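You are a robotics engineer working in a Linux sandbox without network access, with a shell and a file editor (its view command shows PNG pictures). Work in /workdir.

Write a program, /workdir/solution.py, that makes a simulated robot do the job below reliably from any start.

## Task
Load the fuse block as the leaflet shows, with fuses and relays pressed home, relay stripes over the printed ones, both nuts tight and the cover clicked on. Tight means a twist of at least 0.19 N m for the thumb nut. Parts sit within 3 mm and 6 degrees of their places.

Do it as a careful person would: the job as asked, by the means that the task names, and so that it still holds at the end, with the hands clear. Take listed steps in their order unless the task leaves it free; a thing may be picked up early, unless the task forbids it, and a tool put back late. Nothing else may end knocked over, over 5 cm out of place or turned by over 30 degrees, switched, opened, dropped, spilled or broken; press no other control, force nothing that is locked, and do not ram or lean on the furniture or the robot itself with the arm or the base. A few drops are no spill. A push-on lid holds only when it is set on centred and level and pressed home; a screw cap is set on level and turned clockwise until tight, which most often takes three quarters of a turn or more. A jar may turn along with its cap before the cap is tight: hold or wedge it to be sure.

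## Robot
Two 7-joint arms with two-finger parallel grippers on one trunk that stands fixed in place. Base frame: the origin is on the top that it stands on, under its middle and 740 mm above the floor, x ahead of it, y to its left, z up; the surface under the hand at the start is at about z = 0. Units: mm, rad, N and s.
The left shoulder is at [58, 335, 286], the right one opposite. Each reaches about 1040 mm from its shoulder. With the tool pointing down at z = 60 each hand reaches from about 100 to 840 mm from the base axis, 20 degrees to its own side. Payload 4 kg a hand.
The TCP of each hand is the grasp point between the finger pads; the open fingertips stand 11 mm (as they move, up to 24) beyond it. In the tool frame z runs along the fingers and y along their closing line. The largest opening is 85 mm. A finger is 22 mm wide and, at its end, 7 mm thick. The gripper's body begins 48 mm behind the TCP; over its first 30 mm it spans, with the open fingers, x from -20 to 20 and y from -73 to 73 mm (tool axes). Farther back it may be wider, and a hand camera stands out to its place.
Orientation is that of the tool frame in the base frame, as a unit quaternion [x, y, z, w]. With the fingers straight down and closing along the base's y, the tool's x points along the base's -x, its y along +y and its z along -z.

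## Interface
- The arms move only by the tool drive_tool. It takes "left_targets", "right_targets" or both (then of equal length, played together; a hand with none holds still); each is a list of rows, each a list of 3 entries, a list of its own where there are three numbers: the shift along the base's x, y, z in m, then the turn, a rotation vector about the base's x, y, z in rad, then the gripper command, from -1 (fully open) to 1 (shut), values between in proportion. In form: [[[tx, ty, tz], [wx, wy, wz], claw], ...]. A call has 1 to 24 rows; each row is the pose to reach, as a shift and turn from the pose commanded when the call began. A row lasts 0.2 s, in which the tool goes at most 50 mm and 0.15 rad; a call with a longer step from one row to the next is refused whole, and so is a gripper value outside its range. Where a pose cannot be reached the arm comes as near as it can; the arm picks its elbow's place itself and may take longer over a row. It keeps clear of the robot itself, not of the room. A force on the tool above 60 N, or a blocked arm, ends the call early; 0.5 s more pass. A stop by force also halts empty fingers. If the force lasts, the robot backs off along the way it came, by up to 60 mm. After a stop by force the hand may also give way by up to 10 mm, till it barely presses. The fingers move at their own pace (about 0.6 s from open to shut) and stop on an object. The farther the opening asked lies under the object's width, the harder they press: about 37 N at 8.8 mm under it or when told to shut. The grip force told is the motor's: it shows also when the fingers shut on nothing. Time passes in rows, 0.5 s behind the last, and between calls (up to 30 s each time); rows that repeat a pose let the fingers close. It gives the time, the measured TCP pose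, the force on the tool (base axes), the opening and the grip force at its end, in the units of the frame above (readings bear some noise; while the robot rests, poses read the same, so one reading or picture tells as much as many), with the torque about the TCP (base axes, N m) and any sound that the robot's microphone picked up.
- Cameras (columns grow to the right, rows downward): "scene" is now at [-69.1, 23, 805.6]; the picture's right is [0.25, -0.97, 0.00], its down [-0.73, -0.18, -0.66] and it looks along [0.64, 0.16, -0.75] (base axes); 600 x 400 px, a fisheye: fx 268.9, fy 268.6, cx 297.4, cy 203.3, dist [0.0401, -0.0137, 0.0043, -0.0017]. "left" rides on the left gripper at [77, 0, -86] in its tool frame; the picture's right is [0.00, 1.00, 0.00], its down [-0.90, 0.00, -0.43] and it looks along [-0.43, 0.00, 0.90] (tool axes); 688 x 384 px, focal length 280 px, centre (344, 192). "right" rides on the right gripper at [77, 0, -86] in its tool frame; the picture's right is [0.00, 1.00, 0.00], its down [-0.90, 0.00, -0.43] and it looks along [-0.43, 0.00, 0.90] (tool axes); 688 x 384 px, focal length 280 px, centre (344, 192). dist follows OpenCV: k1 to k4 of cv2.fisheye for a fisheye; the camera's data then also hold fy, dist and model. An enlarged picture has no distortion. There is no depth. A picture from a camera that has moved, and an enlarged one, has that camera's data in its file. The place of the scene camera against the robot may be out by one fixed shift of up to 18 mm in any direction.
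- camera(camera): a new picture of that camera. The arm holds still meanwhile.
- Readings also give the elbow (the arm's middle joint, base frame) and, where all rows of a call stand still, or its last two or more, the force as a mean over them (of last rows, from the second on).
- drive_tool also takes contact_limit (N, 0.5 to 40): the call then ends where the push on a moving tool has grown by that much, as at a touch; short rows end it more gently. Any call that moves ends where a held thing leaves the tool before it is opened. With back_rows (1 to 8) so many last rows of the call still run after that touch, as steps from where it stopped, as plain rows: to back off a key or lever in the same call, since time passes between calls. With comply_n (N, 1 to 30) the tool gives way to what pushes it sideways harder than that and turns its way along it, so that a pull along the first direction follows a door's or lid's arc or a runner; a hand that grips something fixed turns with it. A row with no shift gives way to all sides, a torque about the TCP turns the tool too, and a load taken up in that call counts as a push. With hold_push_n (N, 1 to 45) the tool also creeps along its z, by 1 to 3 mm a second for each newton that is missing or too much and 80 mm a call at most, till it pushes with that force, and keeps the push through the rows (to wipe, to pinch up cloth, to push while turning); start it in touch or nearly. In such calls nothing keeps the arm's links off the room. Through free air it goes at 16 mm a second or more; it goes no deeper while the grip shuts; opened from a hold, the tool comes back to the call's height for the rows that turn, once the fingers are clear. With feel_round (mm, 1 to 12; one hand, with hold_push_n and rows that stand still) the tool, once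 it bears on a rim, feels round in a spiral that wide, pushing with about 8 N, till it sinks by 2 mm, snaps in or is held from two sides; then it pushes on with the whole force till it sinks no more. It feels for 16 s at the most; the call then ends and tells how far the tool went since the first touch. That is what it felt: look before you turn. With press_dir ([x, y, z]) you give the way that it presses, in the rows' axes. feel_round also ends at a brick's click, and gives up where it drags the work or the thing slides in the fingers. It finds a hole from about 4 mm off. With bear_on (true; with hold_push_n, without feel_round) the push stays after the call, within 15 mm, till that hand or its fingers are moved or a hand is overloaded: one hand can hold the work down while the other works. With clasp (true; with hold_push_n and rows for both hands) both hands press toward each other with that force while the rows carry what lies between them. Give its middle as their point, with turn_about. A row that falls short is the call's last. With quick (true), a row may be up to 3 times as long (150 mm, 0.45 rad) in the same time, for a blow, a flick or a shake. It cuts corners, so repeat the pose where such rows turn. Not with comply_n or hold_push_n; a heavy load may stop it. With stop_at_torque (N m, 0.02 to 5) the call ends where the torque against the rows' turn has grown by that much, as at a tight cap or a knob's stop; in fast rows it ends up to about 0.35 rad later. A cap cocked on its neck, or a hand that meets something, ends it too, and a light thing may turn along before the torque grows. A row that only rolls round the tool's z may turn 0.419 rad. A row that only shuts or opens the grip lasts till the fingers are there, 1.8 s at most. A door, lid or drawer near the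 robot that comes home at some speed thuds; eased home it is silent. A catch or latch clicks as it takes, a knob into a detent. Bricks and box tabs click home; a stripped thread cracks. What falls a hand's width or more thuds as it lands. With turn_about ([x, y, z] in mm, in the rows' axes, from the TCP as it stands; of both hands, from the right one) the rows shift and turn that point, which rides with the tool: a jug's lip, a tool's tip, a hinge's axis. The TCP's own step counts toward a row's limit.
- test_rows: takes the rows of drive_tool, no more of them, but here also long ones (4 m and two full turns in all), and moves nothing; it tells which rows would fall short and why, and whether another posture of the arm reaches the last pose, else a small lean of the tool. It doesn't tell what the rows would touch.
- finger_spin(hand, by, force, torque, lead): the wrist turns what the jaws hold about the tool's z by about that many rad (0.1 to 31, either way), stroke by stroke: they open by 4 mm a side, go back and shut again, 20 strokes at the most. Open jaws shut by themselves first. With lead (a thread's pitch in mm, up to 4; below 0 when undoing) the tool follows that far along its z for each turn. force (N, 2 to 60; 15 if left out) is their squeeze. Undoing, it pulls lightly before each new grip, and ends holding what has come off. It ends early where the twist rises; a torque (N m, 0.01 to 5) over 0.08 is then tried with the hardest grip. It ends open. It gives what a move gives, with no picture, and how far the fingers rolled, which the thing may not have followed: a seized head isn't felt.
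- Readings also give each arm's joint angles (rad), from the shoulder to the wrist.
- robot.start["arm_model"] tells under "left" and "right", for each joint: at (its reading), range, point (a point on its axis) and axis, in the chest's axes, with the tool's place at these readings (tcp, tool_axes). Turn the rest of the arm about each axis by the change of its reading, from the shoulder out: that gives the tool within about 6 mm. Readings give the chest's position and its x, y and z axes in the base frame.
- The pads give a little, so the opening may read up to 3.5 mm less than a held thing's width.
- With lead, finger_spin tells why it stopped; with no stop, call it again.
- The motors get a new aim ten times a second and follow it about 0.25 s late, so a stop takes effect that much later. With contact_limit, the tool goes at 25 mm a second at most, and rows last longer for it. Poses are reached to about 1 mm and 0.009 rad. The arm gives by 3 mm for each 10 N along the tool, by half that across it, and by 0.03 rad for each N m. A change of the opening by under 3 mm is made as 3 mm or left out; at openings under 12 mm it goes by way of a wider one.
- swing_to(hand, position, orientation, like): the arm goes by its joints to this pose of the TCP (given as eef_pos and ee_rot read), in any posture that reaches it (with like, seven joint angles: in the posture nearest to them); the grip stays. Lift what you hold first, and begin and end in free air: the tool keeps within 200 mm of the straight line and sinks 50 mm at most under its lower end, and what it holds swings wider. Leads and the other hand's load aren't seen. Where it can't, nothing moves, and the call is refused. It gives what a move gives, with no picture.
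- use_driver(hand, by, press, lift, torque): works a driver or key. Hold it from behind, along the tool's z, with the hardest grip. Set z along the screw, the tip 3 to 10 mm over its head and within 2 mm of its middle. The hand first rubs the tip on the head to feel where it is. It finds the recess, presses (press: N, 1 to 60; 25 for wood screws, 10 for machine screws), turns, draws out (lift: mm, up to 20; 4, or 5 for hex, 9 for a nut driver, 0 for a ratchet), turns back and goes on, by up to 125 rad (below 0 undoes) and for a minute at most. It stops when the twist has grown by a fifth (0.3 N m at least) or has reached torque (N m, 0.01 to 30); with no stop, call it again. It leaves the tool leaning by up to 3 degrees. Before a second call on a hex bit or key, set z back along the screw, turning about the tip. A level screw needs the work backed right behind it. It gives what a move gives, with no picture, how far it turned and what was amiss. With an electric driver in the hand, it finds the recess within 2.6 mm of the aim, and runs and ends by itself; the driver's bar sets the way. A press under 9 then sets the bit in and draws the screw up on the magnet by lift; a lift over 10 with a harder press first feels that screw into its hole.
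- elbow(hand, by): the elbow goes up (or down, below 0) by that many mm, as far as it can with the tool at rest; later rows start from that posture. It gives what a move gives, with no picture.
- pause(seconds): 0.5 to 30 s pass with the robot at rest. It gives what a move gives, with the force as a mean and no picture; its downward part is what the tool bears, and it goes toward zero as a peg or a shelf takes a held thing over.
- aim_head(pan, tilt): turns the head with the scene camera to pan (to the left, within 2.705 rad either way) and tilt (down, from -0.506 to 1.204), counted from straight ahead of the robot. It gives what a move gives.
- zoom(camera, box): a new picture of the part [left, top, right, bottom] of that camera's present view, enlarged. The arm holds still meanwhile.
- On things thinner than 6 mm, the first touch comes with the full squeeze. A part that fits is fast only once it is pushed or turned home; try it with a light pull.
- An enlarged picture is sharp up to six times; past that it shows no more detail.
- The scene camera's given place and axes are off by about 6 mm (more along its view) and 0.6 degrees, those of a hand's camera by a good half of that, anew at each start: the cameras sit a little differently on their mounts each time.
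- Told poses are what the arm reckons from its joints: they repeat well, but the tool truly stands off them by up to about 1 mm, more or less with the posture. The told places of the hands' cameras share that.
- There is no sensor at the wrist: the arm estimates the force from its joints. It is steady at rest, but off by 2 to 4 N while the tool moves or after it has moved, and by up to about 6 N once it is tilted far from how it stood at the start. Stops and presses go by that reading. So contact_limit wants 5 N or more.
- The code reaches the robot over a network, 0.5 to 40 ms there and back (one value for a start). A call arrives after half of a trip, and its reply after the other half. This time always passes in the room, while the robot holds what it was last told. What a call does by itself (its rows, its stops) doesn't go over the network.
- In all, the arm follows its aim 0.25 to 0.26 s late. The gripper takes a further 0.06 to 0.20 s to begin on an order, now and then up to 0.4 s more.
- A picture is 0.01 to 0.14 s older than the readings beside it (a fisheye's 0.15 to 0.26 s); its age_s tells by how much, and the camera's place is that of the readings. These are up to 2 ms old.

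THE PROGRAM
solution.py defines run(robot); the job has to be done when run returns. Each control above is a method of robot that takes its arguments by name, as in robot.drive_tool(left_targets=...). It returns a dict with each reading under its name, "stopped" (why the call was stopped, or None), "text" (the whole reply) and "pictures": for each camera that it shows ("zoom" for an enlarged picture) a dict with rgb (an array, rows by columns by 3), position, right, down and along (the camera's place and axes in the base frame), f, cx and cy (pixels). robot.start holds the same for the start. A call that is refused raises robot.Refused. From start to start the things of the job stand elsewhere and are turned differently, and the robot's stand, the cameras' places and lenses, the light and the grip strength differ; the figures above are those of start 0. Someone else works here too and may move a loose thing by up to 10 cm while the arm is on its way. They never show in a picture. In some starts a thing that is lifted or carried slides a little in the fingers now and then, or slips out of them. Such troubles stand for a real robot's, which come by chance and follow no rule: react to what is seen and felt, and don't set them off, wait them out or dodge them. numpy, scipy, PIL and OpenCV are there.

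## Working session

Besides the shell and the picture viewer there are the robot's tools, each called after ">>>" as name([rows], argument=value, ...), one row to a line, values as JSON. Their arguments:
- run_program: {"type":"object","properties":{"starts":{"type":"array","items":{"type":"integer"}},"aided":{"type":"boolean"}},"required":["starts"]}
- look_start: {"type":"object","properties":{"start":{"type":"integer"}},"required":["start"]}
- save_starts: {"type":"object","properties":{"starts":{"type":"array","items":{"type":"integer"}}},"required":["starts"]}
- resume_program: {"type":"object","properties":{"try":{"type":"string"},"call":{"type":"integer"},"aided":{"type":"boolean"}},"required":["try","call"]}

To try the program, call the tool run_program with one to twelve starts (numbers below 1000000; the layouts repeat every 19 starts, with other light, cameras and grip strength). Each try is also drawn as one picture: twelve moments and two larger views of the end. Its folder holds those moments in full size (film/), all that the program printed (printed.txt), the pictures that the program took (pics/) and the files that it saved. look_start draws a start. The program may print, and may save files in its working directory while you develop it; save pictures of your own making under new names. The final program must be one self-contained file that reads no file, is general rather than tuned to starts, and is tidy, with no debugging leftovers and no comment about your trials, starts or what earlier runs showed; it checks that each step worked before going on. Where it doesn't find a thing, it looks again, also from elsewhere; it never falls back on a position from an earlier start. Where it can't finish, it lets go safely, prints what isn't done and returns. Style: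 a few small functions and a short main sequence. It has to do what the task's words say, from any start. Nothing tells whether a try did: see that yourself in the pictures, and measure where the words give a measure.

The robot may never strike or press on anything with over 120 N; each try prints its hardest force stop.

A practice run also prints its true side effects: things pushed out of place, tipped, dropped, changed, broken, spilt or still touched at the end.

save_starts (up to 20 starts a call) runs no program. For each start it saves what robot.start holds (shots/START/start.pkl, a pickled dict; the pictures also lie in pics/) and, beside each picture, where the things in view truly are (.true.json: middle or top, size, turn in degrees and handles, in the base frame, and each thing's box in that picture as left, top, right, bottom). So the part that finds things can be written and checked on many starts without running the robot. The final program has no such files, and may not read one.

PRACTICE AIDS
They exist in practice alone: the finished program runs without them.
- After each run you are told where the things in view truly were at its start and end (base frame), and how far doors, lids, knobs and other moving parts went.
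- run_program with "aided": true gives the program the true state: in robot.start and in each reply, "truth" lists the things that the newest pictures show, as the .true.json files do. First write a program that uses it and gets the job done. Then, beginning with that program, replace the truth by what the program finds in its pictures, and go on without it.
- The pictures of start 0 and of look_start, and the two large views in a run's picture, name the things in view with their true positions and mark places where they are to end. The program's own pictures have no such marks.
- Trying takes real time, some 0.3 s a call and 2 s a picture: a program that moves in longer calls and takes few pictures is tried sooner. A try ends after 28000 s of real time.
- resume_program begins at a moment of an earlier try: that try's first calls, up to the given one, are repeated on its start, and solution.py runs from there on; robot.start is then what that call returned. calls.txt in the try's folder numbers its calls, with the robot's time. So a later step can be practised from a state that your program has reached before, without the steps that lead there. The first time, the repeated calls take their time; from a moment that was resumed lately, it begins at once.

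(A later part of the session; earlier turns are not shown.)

```bash
cd /workdir; ls; wc -l src/*; ls runs | tail -5
```

```text
dev
pics
runs
shots
solution.py
src
start0
  101 src/10_geometry.py
   80 src/20_shapes.py
   47 src/25_job.py
  101 src/30_camera.py
   96 src/40_fit.py
  113 src/42_search.py
  321 src/50_arm.py
  270 src/60_bench.py
  224 src/70_plan.py
  319 src/80_do.py
   69 src/90_main.py
 1741 total
045_start57
045_start59
045_start65
045_start66
045_start69
```

```bash
cd /workdir; cat src/10_geometry* src/20_shapes* src/25_job*
```

```text
"""Load the fuse block as its leaflet shows.

The head camera finds the parts; the hand cameras, calibrated on the block, measure them by
fitting their outlines. Fuses and relays lie on their sides, so one hand picks each up and
passes it to the other, which plugs it in from above. Lengths are in mm; poses are 4 x 4.
"""
from collections import namedtuple
from contextlib import suppress
from itertools import islice, product

import cv2
import numpy as np
from scipy.optimize import least_squares
from scipy.spatial import ConvexHull
from scipy.spatial.distance import cdist
from scipy.spatial.transform import Rotation

DEG = np.pi / 180
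X, Y, Z = np.eye(3)


class Trouble(Exception):
    """A step did not work out."""


class Refusal(Trouble):
    """The robot would not make a move."""


# ---------------------------------------------------------------- poses

def shift(x=0.0, y=0.0, z=0.0):
    pose = np.eye(4)
    pose[:3, 3] = x, y, z
    return pose


def turn(vector):
    pose = np.eye(4)
    pose[:3, :3] = cv2.Rodrigues(np.asarray(vector, float))[0]
    return pose


def frame(origin, z, x):
    """The pose at origin with this z axis and an x axis as near to x as can be."""
    z = unit(z)
    x = unit(x - z * np.dot(x, z))
    pose = shift(*origin)
    pose[:3, :3] = np.column_stack([x, np.cross(z, x), z])
    return pose


def spin(degrees):
    return turn(Z * degrees * DEG)


def inverse(pose):
    return np.linalg.inv(pose)


def place(pose, points):
    return np.asarray(points, float) @ pose[:3, :3].T + pose[:3, 3]


def unit(v):
    v = np.asarray(v, float)
    return v / np.maximum(np.linalg.norm(v, axis=-1, keepdims=True), 1e-9)


def length(v):
    return np.linalg.norm(v, axis=-1)


def heading(angle):
    return np.array([np.cos(angle), np.sin(angle), 0.0])


def bearing(vector):
    return np.arctan2(vector[1], vector[0])


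def rotation_between(a, b):
    return Rotation.from_matrix(b[:3, :3] @ a[:3, :3].T).as_rotvec()


def gap(a, b):
    """Distance and angle between two poses."""
    return length(b[:3, 3] - a[:3, 3]), length(rotation_between(a, b))


def nudged(pose, move, rotation=(0, 0, 0)):
    """The pose shifted, and turned about its own origin, in base axes."""
    result = turn(rotation) @ pose
    result[:3, 3] = pose[:3, 3] + move
    return result


def blend(a, b, share):
    return nudged(a, share * (b[:3, 3] - a[:3, 3]), share * rotation_between(a, b))


# ---------------------------------------------------------------- shapes

class Solid:
    """A convex piece of one colour."""

    def __init__(self, colour, corners):
        self.colour, self.corners = colour, np.array(corners, float)
        self.planes = np.unique(ConvexHull(self.corners).equations.round(4), axis=0)
        self.flat = np.ptp(self.corners[:, 2]) < 0.1
        self.opaque = not self.flat and colour != "clear"

    def shows(self, pose, eye):
        """A flat mark is seen only from above, or from below if it lies on the underside."""
        level = self.corners[0, 2]
        return not self.flat or (place(inverse(pose), eye)[2] - level) * (1 if level > 1 else -1) > 20

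    def hides(self, eye, points, margin):
        """Which of the points lie behind it, when it is grown by the margin."""
        rate = (points - eye) @ self.planes[:, :3].T
        share = (margin - self.planes[:, 3] - self.planes[:, :3] @ eye) / np.where(rate == 0, 1e-9, rate)
        enters, leaves = np.where(rate < 0, share, 0).max(1), np.where(rate >= 0, share, 1).min(1)
        return enters < np.minimum(leaves, 1)

    def distance(self, spheres):
        """How far the nearest of the balls is from it, at least."""
        return ((spheres[:, :3] @ self.planes[:, :3].T + self.planes[:, 3]).max(1) - spheres[:, 3]).min()


def screens_of(solids, pose):
    """Those solids that hide what lies behind them, each with the pose."""
    return [(solid, pose) for solid in solids if solid.opaque]


def stack(colour, levels, x=0.0, y=0.0):
    """A solid through rectangles, each given as length, width and z."""
    return Solid(colour, [(x + i * a / 2, y + j * b / 2, z)
                          for a, b, z in levels for i, j in product((-1, 1), repeat=2)])


def box(colour, a, b, low, high, x=0.0, y=0.0):
    return stack(colour, [(a, b, low), (a, b, high)], x, y)


def mark(colour, a, b, z, x=0.0, y=0.0):
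    return box(colour, a, b, z, z + 0.01, x, y)


def disc(colour, diameter, low, high, x=0.0, y=0.0):
    return Solid(colour, [heading(angle * DEG) * diameter / 2 + (x, y, z)
                          for angle in range(0, 360, 15) for z in (low, high)])


BLADES = [(7, 1.6, 0, 8), (1.6, 7, 8.4, 0), (1.6, 7, -8.4, 0), (1.6, 7, 0, -7.5)]
SLOTS = [(-92 + 20 * i, -31) for i in range(9)]
SOCKETS = [(-90, 30), (-48, 30), (-6, 30)]
STUDS = [(42, 30), (92, 30)]

BLOCK = ([box("grey", 224, 112, 0, 20), box(None, 181.7, 36, 20, 27, -12, -31),
          mark(None, 224, 112, 20), mark("dark", 9.6, 16.5, 20, 98, -31)]
         + [mark("dark", 9.7, 29.8, 27, *at) for at in SLOTS]
         + [mark(colour, a, b, 20, x + dx, y + dy) for x, y in SOCKETS
            for colour, (a, b, dx, dy) in [("light", (34.2, 34.2, 0, 0)), ("dark", (31.3, 31.3, 0, 0)),
                                           ("light", (28.9, 3.35, 0, 12.8))]
            + [("dark", blade) for blade in BLADES]]
         + [disc("brass", 18, 20, 28, *at) for at in STUDS])


def fuse_solids(colour):
    return ([stack(colour, [(7.6, 27.4, 0), (8.8, 28.6, 1.5), (9.2, 30, 19.5), (9.2, 30, 22)])]
            + [box("metal", 0.8, 8, -12.3, 0, 0, y) for y in (-8, 8)])


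RELAY_SOLIDS = ([box("black", 27.7, 27.7, 0.2, 25.9), mark("white", 25, 4, 26, 0, 10.5)]
                + [box("brass", a - 0.5, b - 0.5, -12, 0, x, y) for a, b, x, y in BLADES])
LINK_SOLIDS = [box("purple", 18, 18, 2, 15), box("metal", 68, 18, 0, 2)]
NUT_SOLIDS = [disc("brass", 26, 4, 14)] + [disc("dark", 6.3, z, z + 0.01) for z in (0, 14)]
PULLER_SOLIDS = [stack("ivory", [(12, 18, 13), (12, 18, 36), (9, 15, 38)]), box("ivory", 8.8, 15.6, 0, 13)]
COVER_SOLIDS = [box("clear", 187, 41, 0, 30)] + [mark("dark", 120, 1.6, 30.4, 0, y) for y in (-14, 14)]


# ---------------------------------------------------------------- the job

class Kind:
    """A sort of part.

    rests are its axes that may point up while it lies loose, turns the angles at which it fits
    its seat, and tips the level on it down to which the fingers reach when they seat it. If it
    misses its way in, it comes to rest rim mm above its seat; below gate mm it is surely in.
    press is the force that clicks it home.
    """

    def __init__(self, solids, rests, turns, tips, rim, gate, press=0):
        self.solids, self.rests, self.turns = solids, rests, turns
        self.tips, self.rim, self.gate, self.press = tips, rim, gate, press
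        self.corners = np.vstack([solid.corners for solid in solids])
        self.middle, self.colour = solids[0].corners.mean(0), solids[0].colour
        self.size = np.ptp(self.corners, axis=0).max()


class Step:
    """A part with its seat on the block. A nut goes on down its thread from there."""

    def __init__(self, name, kind, seat, thread=0):
        self.name, self.kind, self.seat = name, kind, seat
        solids = [Solid(solid.colour, place(seat, solid.corners) - thread * Z) for solid in kind.solids]
        self.showing = [solid for solid in solids if solid.corners[:, 2].max() > 24 and kind is not COVER]


FUSE_ORDER = ["yellow", "red", "green", "blue", "yellow", "orange", "green", "red", "blue"]
FUSE = {colour: Kind(fuse_solids(colour), (X, Y, Z, -Z), (0, 180), 11, 12, 8.5, 24) for colour in FUSE_ORDER}
RELAY = Kind(RELAY_SOLIDS, (X, Y, Z, -X, -Y, -Z), (0,), 14, 11, 6.3, 26)
LINK = Kind(LINK_SOLIDS, (Z, Y, -Z), (0, 180), 4, 17, 9)
NUT = Kind(NUT_SOLIDS, (Z, X, -Z), (0, 90, 180, 270), 3, 9, 5)
PULLER = Kind(PULLER_SOLIDS, (Z, X, Y), (0, 180), 24, 13, 7)
COVER = Kind(COVER_SOLIDS, (Z,), (0, 180), 12, 7, 4, 30)

STAGES = [
    [Step(f"{colour} fuse {i + 1}", FUSE[colour], shift(*SLOTS[i], 22.5))
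     for i, colour in enumerate(FUSE_ORDER)],
    [Step(f"relay {i + 1}", RELAY, shift(*at, 21)) for i, at in enumerate(SOCKETS)],
    [Step("main link", LINK, shift(*np.mean(STUDS, 0), 28))],
    [Step(f"nut {i + 1}", NUT, shift(*at, 36), 6) for i, at in enumerate(STUDS)],
    [Step("fuse puller", PULLER, shift(98, -31, 7))],
    [Step("cover", COVER, shift(-12, -31, 20))],
]
```

```bash
cd /workdir; cat src/30_camera* src/40_fit* src/42_search*
```

```text
# ---------------------------------------------------------------- pictures

TABLE = np.array([103, 125, 104], np.float32)
HUES = {"red": (3, 9, 0.3), "orange": (27, 8.5, 0.56), "brass": (52, 19, 0.38), "yellow": (55, 12, 0.4),
        "green": (130, 20, 0.31), "blue": (217, 18, 0.25), "purple": (273, 20, 0.22),
        "table": (122, 38, 0.075), "metal": (42, 22, 0.1), "ivory": (55, 33, 0.07)}    # hue, spread, least saturation


def ramp(value, zero, one):
    return np.clip((value - zero) / (one - zero), 0, 1)


def likeness(colour, rgb):
    """How well balanced pixels match a named colour, from 0 to 1."""
    hue, saturation, value = np.moveaxis(cv2.cvtColor(rgb, cv2.COLOR_RGB2HSV), -1, 0)
    if colour in HUES:
        middle, spread, least = HUES[colour]
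        match = np.exp(-(((hue - middle + 180) % 360 - 180) / spread) ** 4)
        match *= ramp(saturation, 0.7 * least, 1.3 * least)
        if colour in ("table", "metal", "ivory"):
            match *= ramp(saturation, 0.42, 0.32)
        if colour == "brass":
            return np.maximum(match, 0.8 * ramp(value, 215, 235) * ramp(saturation, 0.45, 0.35))
        return np.maximum(match, likeness("white", rgb)) if colour in ("metal", "ivory") else match
    if colour in ("light", "dark"):
        return np.log(value + 10) * (1.5 if colour == "light" else -1.5)
    if colour in ("clear", "bare"):
        green = 2 - (rgb[..., 0] + rgb[..., 2]) / (rgb[..., 1] + 1)
        veiled = ramp(green, 0.32, 0.26) * ramp(value, 70, 100)
        shade = ramp(value, 90, 70) * ramp(np.abs(hue - 105), 42, 32) * ramp(np.abs(saturation - 0.27), 0.16, 0.1)
        table = likeness("table", rgb) * ramp(value, 40, 60)
        return table * veiled if colour == "clear" else np.maximum(table * (1 - veiled), shade)
    plain = ramp(saturation, 0.28, 0.18) * (1 - likeness("table", rgb))
    if colour == "black":
        return np.maximum(plain * ramp(value, 135, 75), ramp(value, 90, 65) * ramp(saturation, 0.45, 0.3))
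    return plain * (ramp(value, 110, 190) if colour == "white" else ramp(value, 30, 60))


def white_balance(rgb):
    """Gains that bring the green bench top, the commonest colour, to a set tint."""
    pixels = cv2.blur(rgb, (3, 3)).reshape(-1, 3)[::5] + 1.0
    tints, tint = np.log(pixels[:, ::2] / pixels[:, 1:2]), np.array([-0.18, -0.19])
    for reach in (0.16, 0.1, 0.06, 0.06):
        near = length(tints - tint) < reach
        tint = np.median(tints[near], 0)
    return TABLE / np.median(pixels[near], 0)


class View:
    """One pinhole picture with its camera's pose."""

    def __init__(self, picture, gains=np.ones(3), correction=np.eye(4)):
        self.told = frame(picture["position"], picture["along"], np.array(picture["right"]))
        self.pose = self.told @ correction
        self.f, self.centre = picture["f"], np.array([picture["cx"], picture["cy"]]) - 0.5
        self.rgb = cv2.GaussianBlur((picture["rgb"] * gains).astype(np.float32), (0, 0), 0.8)
        self.size = np.array(self.rgb.shape[1::-1])

    @property
    def eye(self):
        return self.pose[:3, 3]

    def local(self, points):
        return (np.asarray(points, float) - self.eye) @ self.pose[:3, :3]

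    def project(self, points):
        q = self.local(points)
        return q[..., :2] / np.maximum(q[..., 2:], 1.0) * self.f + self.centre

    def inside(self, pixels, margin=0):
        return ((pixels >= margin) & (pixels <= self.size - 1 - margin)).all(-1)


class Grid:
    """A map of the table: rows run along y, columns along x."""

    def __init__(self, low, high, cell):
        self.low, self.cell = np.array(low[:2], float), cell
        self.shape = tuple(np.round((np.array(high[:2]) - self.low) / cell).astype(int)[::-1])

    def points(self, z):
        rows, columns = np.indices(self.shape)
        return np.dstack([self.low[0] + columns * self.cell, self.low[1] + rows * self.cell,
                          np.full(self.shape, float(z))])

    def point(self, pixel, z=0.0):
        return np.append(self.low + np.asarray(pixel) * self.cell, z)

    def pixels(self, points):
        return (np.asarray(points)[..., :2] - self.low) / self.cell

    def read(self, image, points):
        cells = np.clip(np.round(self.pixels(points)).astype(int), 0, np.array(self.shape[::-1]) - 1)
        return image[cells[..., 1], cells[..., 0]]


def sample(image, pixels):
    return cv2.remap(image, pixels.astype(np.float32), None, cv2.INTER_LINEAR,
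                     borderMode=cv2.BORDER_REPLICATE)


# ---------------------------------------------------------------- fitting outlines

def outline(solid, pose, view):
    """The corners of a solid that make its silhouette, in order."""
    corners = place(pose, solid.corners)
    return corners[cv2.convexHull(view.project(corners).astype(np.float32), returnPoints=False)[:, 0]]


def edge_points(solids, pose, view, screens, step):
    """Visible points on the silhouettes: where they are, their outward normals, their solids.

    An edge in front of a solid of its own colour does not show.
    """
    points, ahead, owners = [], [], []
    for index, solid in enumerate(solids):
        if not solid.shows(pose, view.eye):
            continue
        ring = outline(solid, pose, view)
        sides = np.roll(ring, -1, 0) - ring
        counts = np.where(length(sides) > 0.6, np.ceil(length(sides) / step), 0).astype(int)
        which = np.repeat(np.arange(len(ring)), counts)
        share = (np.arange(len(which)) - (np.cumsum(counts) - counts)[which] + 1) / (counts[which] + 1)
        points.append(ring[which] + share[:, None] * sides[which])
        ahead.append(points[-1] + 0.1 * unit(sides[which]))
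        owners.append(np.full(len(which), index))
    points, ahead, owners = (np.concatenate(each) for each in (points, ahead, owners))
    seen = view.inside(view.project(points), 6)
    for solid, where in screens:
        seen &= ~solid.hides(place(inverse(where), view.eye), place(inverse(where), points), 0.8)
    eye, local = place(inverse(pose), view.eye), place(inverse(pose), points)
    for solid in solids:
        if solid.opaque:
            blends = np.array([each.colour == solid.colour and each is not solid for each in solids])[owners]
            seen &= ~solid.hides(eye, local + (local - eye) * blends[:, None], -0.2)
    along = unit(view.project(ahead) - view.project(points))
    return points[seen], (along[:, ::-1] * (1, -1))[seen], owners[seen]


def edge_offsets(view, pixels, normals, colours, reach):
    """How far out along each normal the best edge lies, and whether there is one."""
    steps = np.arange(-round(reach) - 2, round(reach) + 2.1, 0.5)
    profiles = sample(view.rgb, pixels[:, None] + normals[:, None] * steps[:, None])
    contrast = length(profiles[:, 2:] - profiles[:, :-2]) / (length(profiles[:, 1:-1]) + 60)
    score = contrast[:, 3:-3] * np.exp(-0.5 * (steps[4:-4] / reach) ** 2)
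    for colour in set(colours) - {None}:
        rows = colours == colour
        match = likeness(colour, profiles[rows])
        score[rows] *= np.clip(0.2 + 2 * (match[:, :-8] - match[:, 8:]), 0.02, 1)
    rows, best = np.arange(len(pixels)), score.argmax(1) + 3
    before, peak, after = (contrast[rows, best + k] for k in (-2, 0, 2))
    fine = np.clip(0.5 * (before - after) / np.minimum(before - 2 * peak + after, -1e-6), -1, 1)
    return steps[best + 1] + fine, score.max(1) > 0.008


def fit(solids, guess, views, spread, axes=None, screens=(), step=2.0):
    """Moves the solids till their outlines lie on the pictures' edges.

    spread is how far off the guess may be: three lengths along and three angles (degrees) round
    the axes. Screens are solids, with poses, that hide it. Gives the pose and the share of the
    outline that was found. A seventh unknown is the halo, in pixels, round the first solid.
    """
    axes = shift(*guess[:3, 3]) if axes is None else axes
    spread, change, pose = np.append(np.array(spread) * (1, 1, 1, DEG, DEG, DEG), 1.0), np.zeros(7), guess
    colours = np.array([solid.colour for solid in solids], object)
    for share in (2, 1.5, 1, 0.6, 0.3, 0, 0):
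        rows, misses, count = [np.zeros((0, 7))], [np.zeros(0)], 1
        for view in views:
            points, normals, owners = edge_points(solids, pose, view, screens, step)
            if not len(points):
                continue
            q = view.local(points)
            reach = 2.5 + share * spread[:3].max() * view.f / q[:, 2].mean()
            offsets, found = edge_offsets(view, view.project(points), normals, colours[owners], reach)
            slope = np.column_stack([normals, -(normals * q[:, :2]).sum(1) / q[:, 2]]) * view.f / q[:, 2:]
            slope = slope @ view.pose[:3, :3].T @ axes[:3, :3]
            lever = place(inverse(axes), points)
            rows.append(np.column_stack([slope, np.cross(lever, slope), owners == 0])[found] / (0.2 * reach))
            misses.append((offsets - change[6] * (owners == 0))[found] / (0.2 * reach))
            count += len(points)
        rows, misses = np.concatenate(rows), np.concatenate(misses)
        change += robust_step(rows, misses, change, spread)
        pose = axes @ shift(*change[:3]) @ turn(change[3:6]) @ inverse(axes) @ guess
    fit.halo = change[6]  #dev
    return pose, (np.abs(misses) < 2.5).sum() / count


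def robust_step(rows, misses, change, spread):
    """Least squares that gives little weight to stray edges and keeps near the guess."""
    step = np.zeros_like(change)
    for tolerance in (4, 2, 1, 1, 1):
        weights = 0.2 / (1 + ((misses - rows @ step) / tolerance) ** 2) ** 2
        step = np.linalg.solve(rows.T * weights @ rows + np.diag(spread ** -2.0),
                               rows.T * weights @ misses - change / spread ** 2)
    return step


def calibrate(sightings):
    """The camera's error on its mount, from views of the block and its pose as fitted in each."""
    corners = place(shift(z=20), BLOCK[0].corners * (0.7, 0.7, 0))
    seen = [(view.told, view.local(place(pose, corners))) for view, pose in sightings]
    first = sightings[0][1]

    def unpack(values):
        return shift(*values[:3]) @ turn(values[3:6] / 200), shift(*values[6:8]) @ turn(Z * values[8])

    def misses(values):
        error, block = unpack(values)
        apart = [place(told @ error, points) - place(block, corners) for told, points in seen]
        return np.append(apart, values[:6] / 10)

    start = np.append(np.zeros(6), [*first[:2, 3], bearing(first[:, 0])])
    return unpack(least_squares(misses, start, loss="soft_l1").x)


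# ---------------------------------------------------------------- searching top views

Match = namedtuple("Match", "score share pose")


class TopView:
    """Pictures from one eye, laid out on a map of a level."""

    def __init__(self, views, grid, z):
        self.grid, self.z, self.eye = grid, z, views[0].eye
        self.rgb, self.seen = np.zeros(grid.shape + (3,), np.float32), np.zeros(grid.shape, bool)
        for view in views:
            pixels = view.project(grid.points(z))
            new = view.inside(pixels) & ~self.seen
            self.rgb[new], self.seen = sample(view.rgb, pixels)[new], self.seen | new
        bare = np.dstack([likeness("bare", self.rgb) + 1e-3] * 3)
        self.rgb *= TABLE * self.blur(bare + 0.004, 70) / self.blur(bare * self.rgb + 0.004 * TABLE, 70)
        self.layers = {}

    def blur(self, image, width):
        return cv2.blur(image.astype(np.float32), (int(width / self.grid.cell) | 1,) * 2)

    def hide(self, cells):
        self.seen, self.layers = self.seen & ~cells, {}

    def layer(self, colour):
        """How much each cell looks like the colour, from -0.5 to 0.5."""
        if colour not in self.layers:
            match = likeness(colour, self.rgb)
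            if colour in ("light", "dark"):
                match = np.clip(match - self.blur(match, 9), -0.5, 0.5) + 0.5
            self.layers[colour] = ((match - 0.5) * self.seen).astype(np.float32)
        return self.layers[colour]

    def shadow(self, solid, pose):
        """The polygon of cells that a solid covers."""
        rays = place(pose, solid.corners) - self.eye
        cells = self.grid.pixels(self.eye + rays * (self.z - self.eye[2]) / rays[:, 2:])
        return cv2.convexHull(cells.astype(np.float32))[:, 0]

    def behind(self, spheres):
        """The cells that balls hide."""
        rays, ways = unit(self.grid.points(self.z) - self.eye), spheres[:, :3] - self.eye
        rims = np.sqrt(np.maximum(length(ways) ** 2 - spheres[:, 3] ** 2, 0))
        return (np.float32(rays) @ np.float32(ways.T) > np.float32(rims)).any(-1)

    def stencils(self, solids, pose):
        """Masks of the cells that each colour would cover, and the cell of their corner."""
        solids = [s for s in solids if s.colour and s.shows(pose, self.eye)]
        solids.sort(key=lambda s: (s.flat, -length(place(pose, s.corners.mean(0)) - self.eye)))
        shadows = [self.shadow(solid, pose) for solid in solids]
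        low, high = np.floor(np.vstack(shadows).min(0)) - 4, np.ceil(np.vstack(shadows).max(0)) + 5
        labels = np.zeros((high - low).astype(int)[::-1], np.uint8)
        colours = ["table"] + sorted({solid.colour for solid in solids})
        for solid, shadow in zip(solids, shadows):
            paint(labels, shadow - low, colours.index(solid.colour))
        masks = {colour: (labels == i).astype(np.float32) for i, colour in enumerate(colours)}
        masks["table"] *= 0.3 * cv2.dilate(1 - masks["table"], np.ones((7, 7)))
        return masks, low

    def search(self, solids, poses, reach):
        """Slides each pose to where the colours match best. Gives the matches, best first."""
        found, cells = [], int(reach / self.grid.cell)
        for pose in poses:
            masks, low = self.stencils(solids, pose)
            size = np.array(masks["table"].shape[::-1]) + 2 * cells
            scores = sum(cv2.matchTemplate(window(self.layer(colour), low - cells, size), mask, cv2.TM_CCORR)
                         for colour, mask in masks.items())
            _, best, _, where = cv2.minMaxLoc(scores)
            share = 2 * best / sum(mask.sum() for mask in masks.values())
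            found.append(Match(best * self.grid.cell ** 2, share,
                               shift(*(np.array(where) - cells) * self.grid.cell) @ pose))
        return sorted(found, key=lambda match: -match.score)


def paint(image, polygon, value):
    cv2.fillConvexPoly(image, np.round(polygon * 16).astype(np.int32), value, shift=4)


def window(image, corner, size):
    move = np.array([[1, 0, -corner[0]], [0, 1, -corner[1]]], float)
    return cv2.warpAffine(image, move, tuple(size.tolist()), flags=cv2.INTER_NEAREST)


def square(point, half, cell=1.0):
    return Grid(point - half, point + half, cell)


def resting(solids, up, point, degrees):
    """The pose with this axis up, lying on the point's level, the body's middle over the point."""
    pose = spin(degrees) @ inverse(frame(np.zeros(3), up, np.roll(up, 1)))
    lowest = min(place(pose, solid.corners)[:, 2].min() for solid in solids)
    return shift(*point - place(pose, solids[0].corners.mean(0)) * (1, 1, 0) - lowest * Z) @ pose
```

```bash
cd /workdir; cat src/50_arm*
```

```text
# ---------------------------------------------------------------- arms

CAMERA = frame((77, 0, -86), (-0.43, 0, 0.903), Y)    # in the tool frame
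PICTURE, FOCAL = np.array([688.0, 384.0]), 280.0
WRIST = 310.0                                         # from the wrist joint to the TCP
ARM_GAP = 24.0                                        # what the robot keeps free round an arm
BERTH = 85.0                                          # what a swinging hand keeps from the wall and the leaflets
CRUISE = 105.0                                        # a height above all that stands on the table
HAND_BODY = np.array([(0, 0, -72, 30), (0, 0, -105, 42), (0, 0, -150, 44), (0, 0, -200, 46), (0, 0, -255, 48),
                      (83, 0, -98, 23), (-43, 0, -108, 26), (60, 25, -162, 27), (60, -25, -162, 27)], float)


def fingertip(opening):
    """How far the fingertips stand beyond the TCP."""
    return np.sqrt(57.15 ** 2 - (opening / 2 - 4.9) ** 2) - 32.6


def finger_solids(opening):
    """The two fingers, in the tool frame."""
    half, tip = opening / 2, fingertip(opening)
    levels = [(11, 7, 0), (11, 15, 12), (13, 22, 40), (19, 40, 70)]
    return [Solid(None, [(i * x, side * (half + y), tip - back) for x, outer, back in part
                         for i in (-1, 1) for y in (1.5, outer)])
            for side in (-1, 1) for part in (levels[:3], levels[2:])]


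def hand_balls(opening):
    """Balls (x, y, z, radius) that fill the hand, in the tool frame."""
    half, tip = opening / 2, fingertip(opening)
    links = [(0, side * y, z, r) for side in (1, -1) for y, z, r in (
        (half + 3, tip - 8, 5), (half + 8, tip - 42, 14), (half * 0.7 + 26, tip - 56, 14),
        (half * 0.3 + 46, -62, 15))]
    return np.vstack([links, HAND_BODY])


def balls(points, radius):
    return np.column_stack([points, np.full(len(points), float(radius))])


def moved(pose, spheres):
    return np.column_stack([place(pose, spheres[:, :3]), spheres[:, 3]])


def separation(some, others):
    return (cdist(some[:, :3], others[:, :3]) - some[:, 3:] - others[:, 3]).min()


def lowest(spheres):
    return (spheres[:, 2] - spheres[:, 3]).min()


MAST_FOOT = np.array([(0, 0, 20, 52), (0, 0, 65, 42), (50, 0, 103, 31), (10, 0, 100, 34), (-40, 0, 100, 34)])
MAST = np.vstack([MAST_FOOT, balls(np.linspace((0, 0, 120), (-90, 0, 720), 20), 25), (-80, 0, 790, 100)])


class Kinematics:
    """Forward and inverse kinematics of one arm, from the robot's own arm model."""

    def __init__(self, start, name):
        model = start["arm_model"][name]
        chest = frame(start["chest position"], start["chest axes"][2], np.array(start["chest axes"][0]))
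        self.zero, self.range = np.array(model["at"]), np.array(model["range"])
        self.points = place(chest, model["point"])
        self.axes = unit(np.array(model["axis"]) @ chest[:3, :3].T)
        self.tool = chest @ frame(model["tcp"], model["tool_axes"][2], np.array(model["tool_axes"][0]))
        self.foot = self.points[0] * (1, 1, 0)
        self.shoulder = self.foot + Z * self.points[1, 2]

    def forward(self, joints):
        """The tool's pose, and each joint's point and axis."""
        chain, points, axes = np.eye(4), [], []
        for point, axis, angle in zip(self.points, self.axes, joints - self.zero):
            points.append(chain[:3, :3] @ point + chain[:3, 3])
            axes.append(chain[:3, :3] @ axis)
            link = turn(axis * angle)
            link[:3, 3] = point - link[:3, :3] @ point
            chain = chain @ link
        return chain @ self.tool, np.array(points), np.array(axes)

    def solve(self, pose):
        """Joint angles for a tool pose with the elbow up, or None."""
        out = pose[:3, 3] - WRIST * pose[:3, 2] - self.shoulder
        if not 250 < length(out) < 722:
            return None
        joints, free = np.array([self.axes[0, 2] * bearing(out), 0.5, 0, 1.7, 0, 1, 0]), [0, 1, 3, 4, 5, 6]
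        for _ in range(30):
            tool, points, axes = self.forward(joints)
            error = np.append((pose[:3, 3] - tool[:3, 3]) / 300, rotation_between(tool, pose))
            if np.abs(error).max() < 5e-4:
                return self.within_range(joints)
            jacobian = np.vstack([np.cross(axes, tool[:3, 3] - points).T / 300, axes.T])[:, free]
            step = jacobian.T @ np.linalg.solve(jacobian @ jacobian.T + 1e-3 * np.eye(6), error)
            joints[free] += step * min(1, 0.6 / np.abs(step).max())
        return None

    def within_range(self, joints):
        if joints[5] < 0:
            joints = joints * (1, 1, 1, 1, 1, -1, 1) + (0, 0, 0, 0, np.pi, 0, np.pi)
        joints = (joints + np.pi) % (2 * np.pi) - np.pi
        fits = (joints > self.range[:, 0] + 0.04).all() and (joints < self.range[:, 1] - 0.04).all()
        return joints if fits and joints[3] > 0 and joints[5] > 0.15 else None

    def body(self, joints, hand):
        """Balls that fill the column, the limbs and the hand."""
        tool, points, _ = self.forward(joints)
        column = balls(np.linspace(self.foot, self.shoulder, 9), 48)
        limbs = balls(np.vstack(np.linspace(points[[1, 3]], points[[3, 5]], 8)), 55)
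        return column, limbs, moved(tool, hand)


class Hand:
    """Drives one hand along lines and takes its pictures."""

    def __init__(self, robot, name, readings):
        self.robot, self.name, self.readings = robot, name, readings
        self.aim, self.width, self.correction, self.clicks = self.pose, 85.0, np.eye(4), 0
        self.gains = white_balance(robot.start["pictures"][name]["rgb"])

    def reading(self, key):
        return np.array(self.readings[f"{self.name}_{key}"], float)

    @property
    def pose(self):
        return shift(*self.reading("eef_pos")) @ turn(Rotation.from_quat(self.reading("ee_rot")).as_rotvec())

    @property
    def opening(self):
        return float(self.reading("opening"))

    def fingers(self):
        return [(solid, self.pose) for solid in finger_solids(self.opening)]

    def call(self, control, **arguments):
        try:
            reply = getattr(self.robot, control)(**arguments)
        except self.robot.Refused as refusal:
            raise Refusal(str(refusal)) from refusal
        self.readings.update(reply)
        self.clicks += any("heard" in line and ("snap" in line or "click" in line)
                           for line in reply["text"].splitlines())
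        note_call(self, control, reply)  #dev
        return reply

    def play(self, poses, **options):
        """Runs through the poses, a row each. Gives the reply of the last call."""
        claw = float(np.clip(1 - self.width / 42.5, -1, 1))
        for first in range(0, len(poses), 24):
            part = poses[first:first + 24]
            rows = [[((pose - self.aim)[:3, 3] / 1000).round(5).tolist(),
                     rotation_between(self.aim, pose).tolist(), claw] for pose in part]
            reply = self.call("drive_tool", **{self.name + "_targets": rows}, **options)
            distance, angle = gap(part[-1], self.pose)
            if reply["stopped"] or distance > 35 or angle > 0.08:
                self.aim = self.pose
                if reply["stopped"] and not options:
                    raise Trouble(reply["stopped"])
                break
            unloaded = length(self.reading("ft_force")) < 6 and gap(self.aim, part[-1])[0] > 12
            self.aim = blend(part[-1], self.pose, 0.3 if unloaded else 0)
        return reply

    def line(self, target, step=30.0, swing=0.12, rest=0, **options):
        """A straight move, in rows of at most step mm and swing rad."""
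        distance, angle = gap(self.aim, target)
        count = int(max(distance / step, angle / swing)) + 1
        poses = [blend(self.aim, target, (i + 1) / count) for i in range(count)]
        return self.play(poses + [target] * rest, **options)

    def go(self, pose):
        """A straight move that has to arrive."""
        self.line(pose)
        if gap(self.pose, pose)[0] > 6:
            raise Trouble("the arm fell short")

    def swing(self, pose, joints):
        reply = self.call("swing_to", hand=self.name, position=pose[:3, 3].tolist(), like=joints.tolist(),
                          orientation=Rotation.from_matrix(pose[:3, :3]).as_quat().tolist())
        self.aim = self.pose if reply["stopped"] or gap(pose, self.pose)[0] > 3 else pose
        if gap(pose, self.pose)[0] > 3 or np.abs(joints - self.reading("joint angles")).max() > 0.1: note("swing off", pose[:3, 3], self.pose[:3, 3], joints, self.reading("joint angles"))  #dev
        if reply["stopped"] or gap(pose, self.pose)[0] > 20:
            raise Trouble(reply["stopped"] or "the arm fell short")

    def push(self, force, rows=2, **options):
        """Pushes along the fingers for so many rows."""
        self.play([self.aim] * rows, hold_push_n=force, **options)
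        self.aim = self.pose

    def grip(self, width):
        """Sets the fingers and gives the opening that they come to."""
        self.width = min(width, 85.0)
        self.play([self.aim] * 3)
        return self.opening

    def look(self, point, span):
        """An enlarged picture about the point, some span mm high."""
        q = place(inverse(self.pose @ CAMERA), point)
        half = PICTURE / 2 / np.clip(PICTURE[1] * q[2] / FOCAL / span, 1.0, 6.0)
        middle = np.clip(PICTURE / 2 + FOCAL * q[:2] / q[2], half, PICTURE - half)
        reply = self.call("zoom", camera=self.name, box=np.append(middle - half, middle + half).tolist())
        return View(reply["pictures"]["zoom"], self.gains, self.correction)


class Arm(Hand):
    """A hand that also finds clear ways over the bench."""

    def __init__(self, robot, name, readings):
        super().__init__(robot, name, readings)
        self.kinematics, self.side = Kinematics(robot.start, name), 1 if name == "left" else -1
        self.other, self.room, self.load = None, [], np.zeros((0, 4))
        self.parking = frame((300, self.side * 560, 320), -Z, heading(-0.5 * self.side))
        self.parked = self.kinematics.solve(self.parking)

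    @property
    def joints(self):
        return self.reading("joint angles")

    @property
    def shape(self):
        return np.vstack([hand_balls(self.opening), self.load])

    def leeway(self, spheres):
        """How far the balls are from the wall and the leaflets."""
        return min((solid.distance(spheres) for solid in self.room), default=np.inf)

    def clearance(self, joints, shape, rival):
        """The least gap to the room, to its own column and to the other arm in the rival posture."""
        column, limbs, hand = self.kinematics.body(joints, shape)
        *its_arm, its_hand = self.other.kinematics.body(rival, hand_balls(self.other.opening))
        own = np.vstack([limbs, hand])
        return min(separation(own, MAST), separation(hand, column) - 14, separation(hand, its_hand),
                   separation(own, np.vstack(its_arm)) - ARM_GAP, separation(limbs, its_hand) - ARM_GAP,
                   self.leeway(own))

    def posture(self, pose, shape, rival=None):
        """Joint angles for the pose, or None if it is out of reach or in the way of something."""
        joints = self.kinematics.solve(pose)
        rival = self.other.parked if rival is None else rival
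        return joints if joints is not None and self.clearance(joints, shape, rival) > 4 else None

    def reaches(self, pose, shape):
        """Whether it can come down to the pose from above, with only the fingers near the table."""
        return lowest(moved(pose, HAND_BODY)) > 35 and all(
            self.posture(each, shape) is not None for each in (pose, raised(pose, shape)))

    def route(self, goal):
        """Joint angles that lead from here to the goal's, high over the table and clear of all."""
        shape, ends, rival = self.shape, np.array([self.joints, goal]), self.other.joints
        least = min(20, *(self.clearance(joints, shape, rival) - 2 for joints in ends))
        hands = [self.kinematics.body(joints, shape)[2] for joints in ends]
        floor, leeways = min(CRUISE, *map(lowest, hands)) - 15, np.array([self.leeway(hand) for hand in hands])

        def clear(joints):
            hand = self.kinematics.body(joints, shape)[2]
            berth = min(BERTH, *(leeways - 5 + 120 * length((joints - ends)[:, :4])))
            return lowest(hand) > floor and self.leeway(hand) > berth and self.clearance(joints, shape, rival) > least

        for between in detours(ends):
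            if all(self.kinematics.within_range(joints) is not None and clear(joints) for joints in between):
                stops = [ends[0], *between, goal]
                if all(clear(joints) for joints in joint_path(stops, 0.05)):
                    return joint_path(stops, np.array([1, 1, 1.5, 1, 1.5, 1.5, 7]))
        raise Trouble("no clear way")

    def travel(self, pose):
        """Goes to the pose: straight up, on by the joints, and straight down."""
        goal = self.kinematics.solve(raised(pose, self.shape))
        if goal is None:
            raise Trouble("out of reach")
        if lowest(moved(self.pose, self.shape)) < CRUISE - 8:
            self.line(raised(self.aim, self.shape), step=20)
        for joints in self.route(goal):
            try:
                self.swing(self.kinematics.forward(joints)[0], joints)
            except Refusal:
                note("swing refused")  #dev
                for between in joint_path([self.joints, joints], 0.2):
                    self.line(self.kinematics.forward(between)[0])
        self.go(pose)

    def park(self):
        if gap(self.pose, self.parking)[0] > 10:
            self.travel(self.parking)

    def viewpoint(self, target, distance, slants, side=None):
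        """A pose from which the camera sees the target: near to this posture, or from that side."""
        for slant in slants:
            options = []
            for azimuth in np.arange(0, 360, 30) * DEG:
                back = heading(azimuth) * np.sin(slant * DEG) + Z * np.cos(slant * DEG)
                pose = frame(target + distance * back, -back, np.cross(heading(azimuth), Z)) @ inverse(CAMERA)
                joints = self.posture(pose, self.shape + (0, 0, 0, 10))
                if joints is not None:
                    cost = length(joints - self.joints) if side is None else -np.cos(azimuth - side)
                    options.append((cost, azimuth, pose))
            if options:
                return min(options)[2]
        return None


def raised(pose, shape, height=CRUISE):
    """The pose, lifted till all of the hand is at that height at least."""
    return shift(z=max(0.0, height - lowest(moved(pose, shape)))) @ pose


def detours(ends):
    """Postures to go by between two ends: none, then higher ones, then ever farther ones at random."""
    yield []
    chance = np.random.default_rng(0)
    for size in np.linspace(0.15, 0.8, 200):
        up = size * np.array([0, -1, 0, 0, 0, 1, 0])
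        aside = chance.normal(size=7) * (1, 0.5, 0, 1, 0, 0.5, 0) * (size - 0.15) * 2
        near = ends + up + aside
        yield from (near[:1], near[1:], near)


def joint_path(stops, step):
    """Postures along the stops, without the first, at most a step apart."""
    return np.vstack([np.linspace(a, b, int(np.abs((b - a) / step).max()) + 2)[1:]
                      for a, b in zip(stops, stops[1:])])
```

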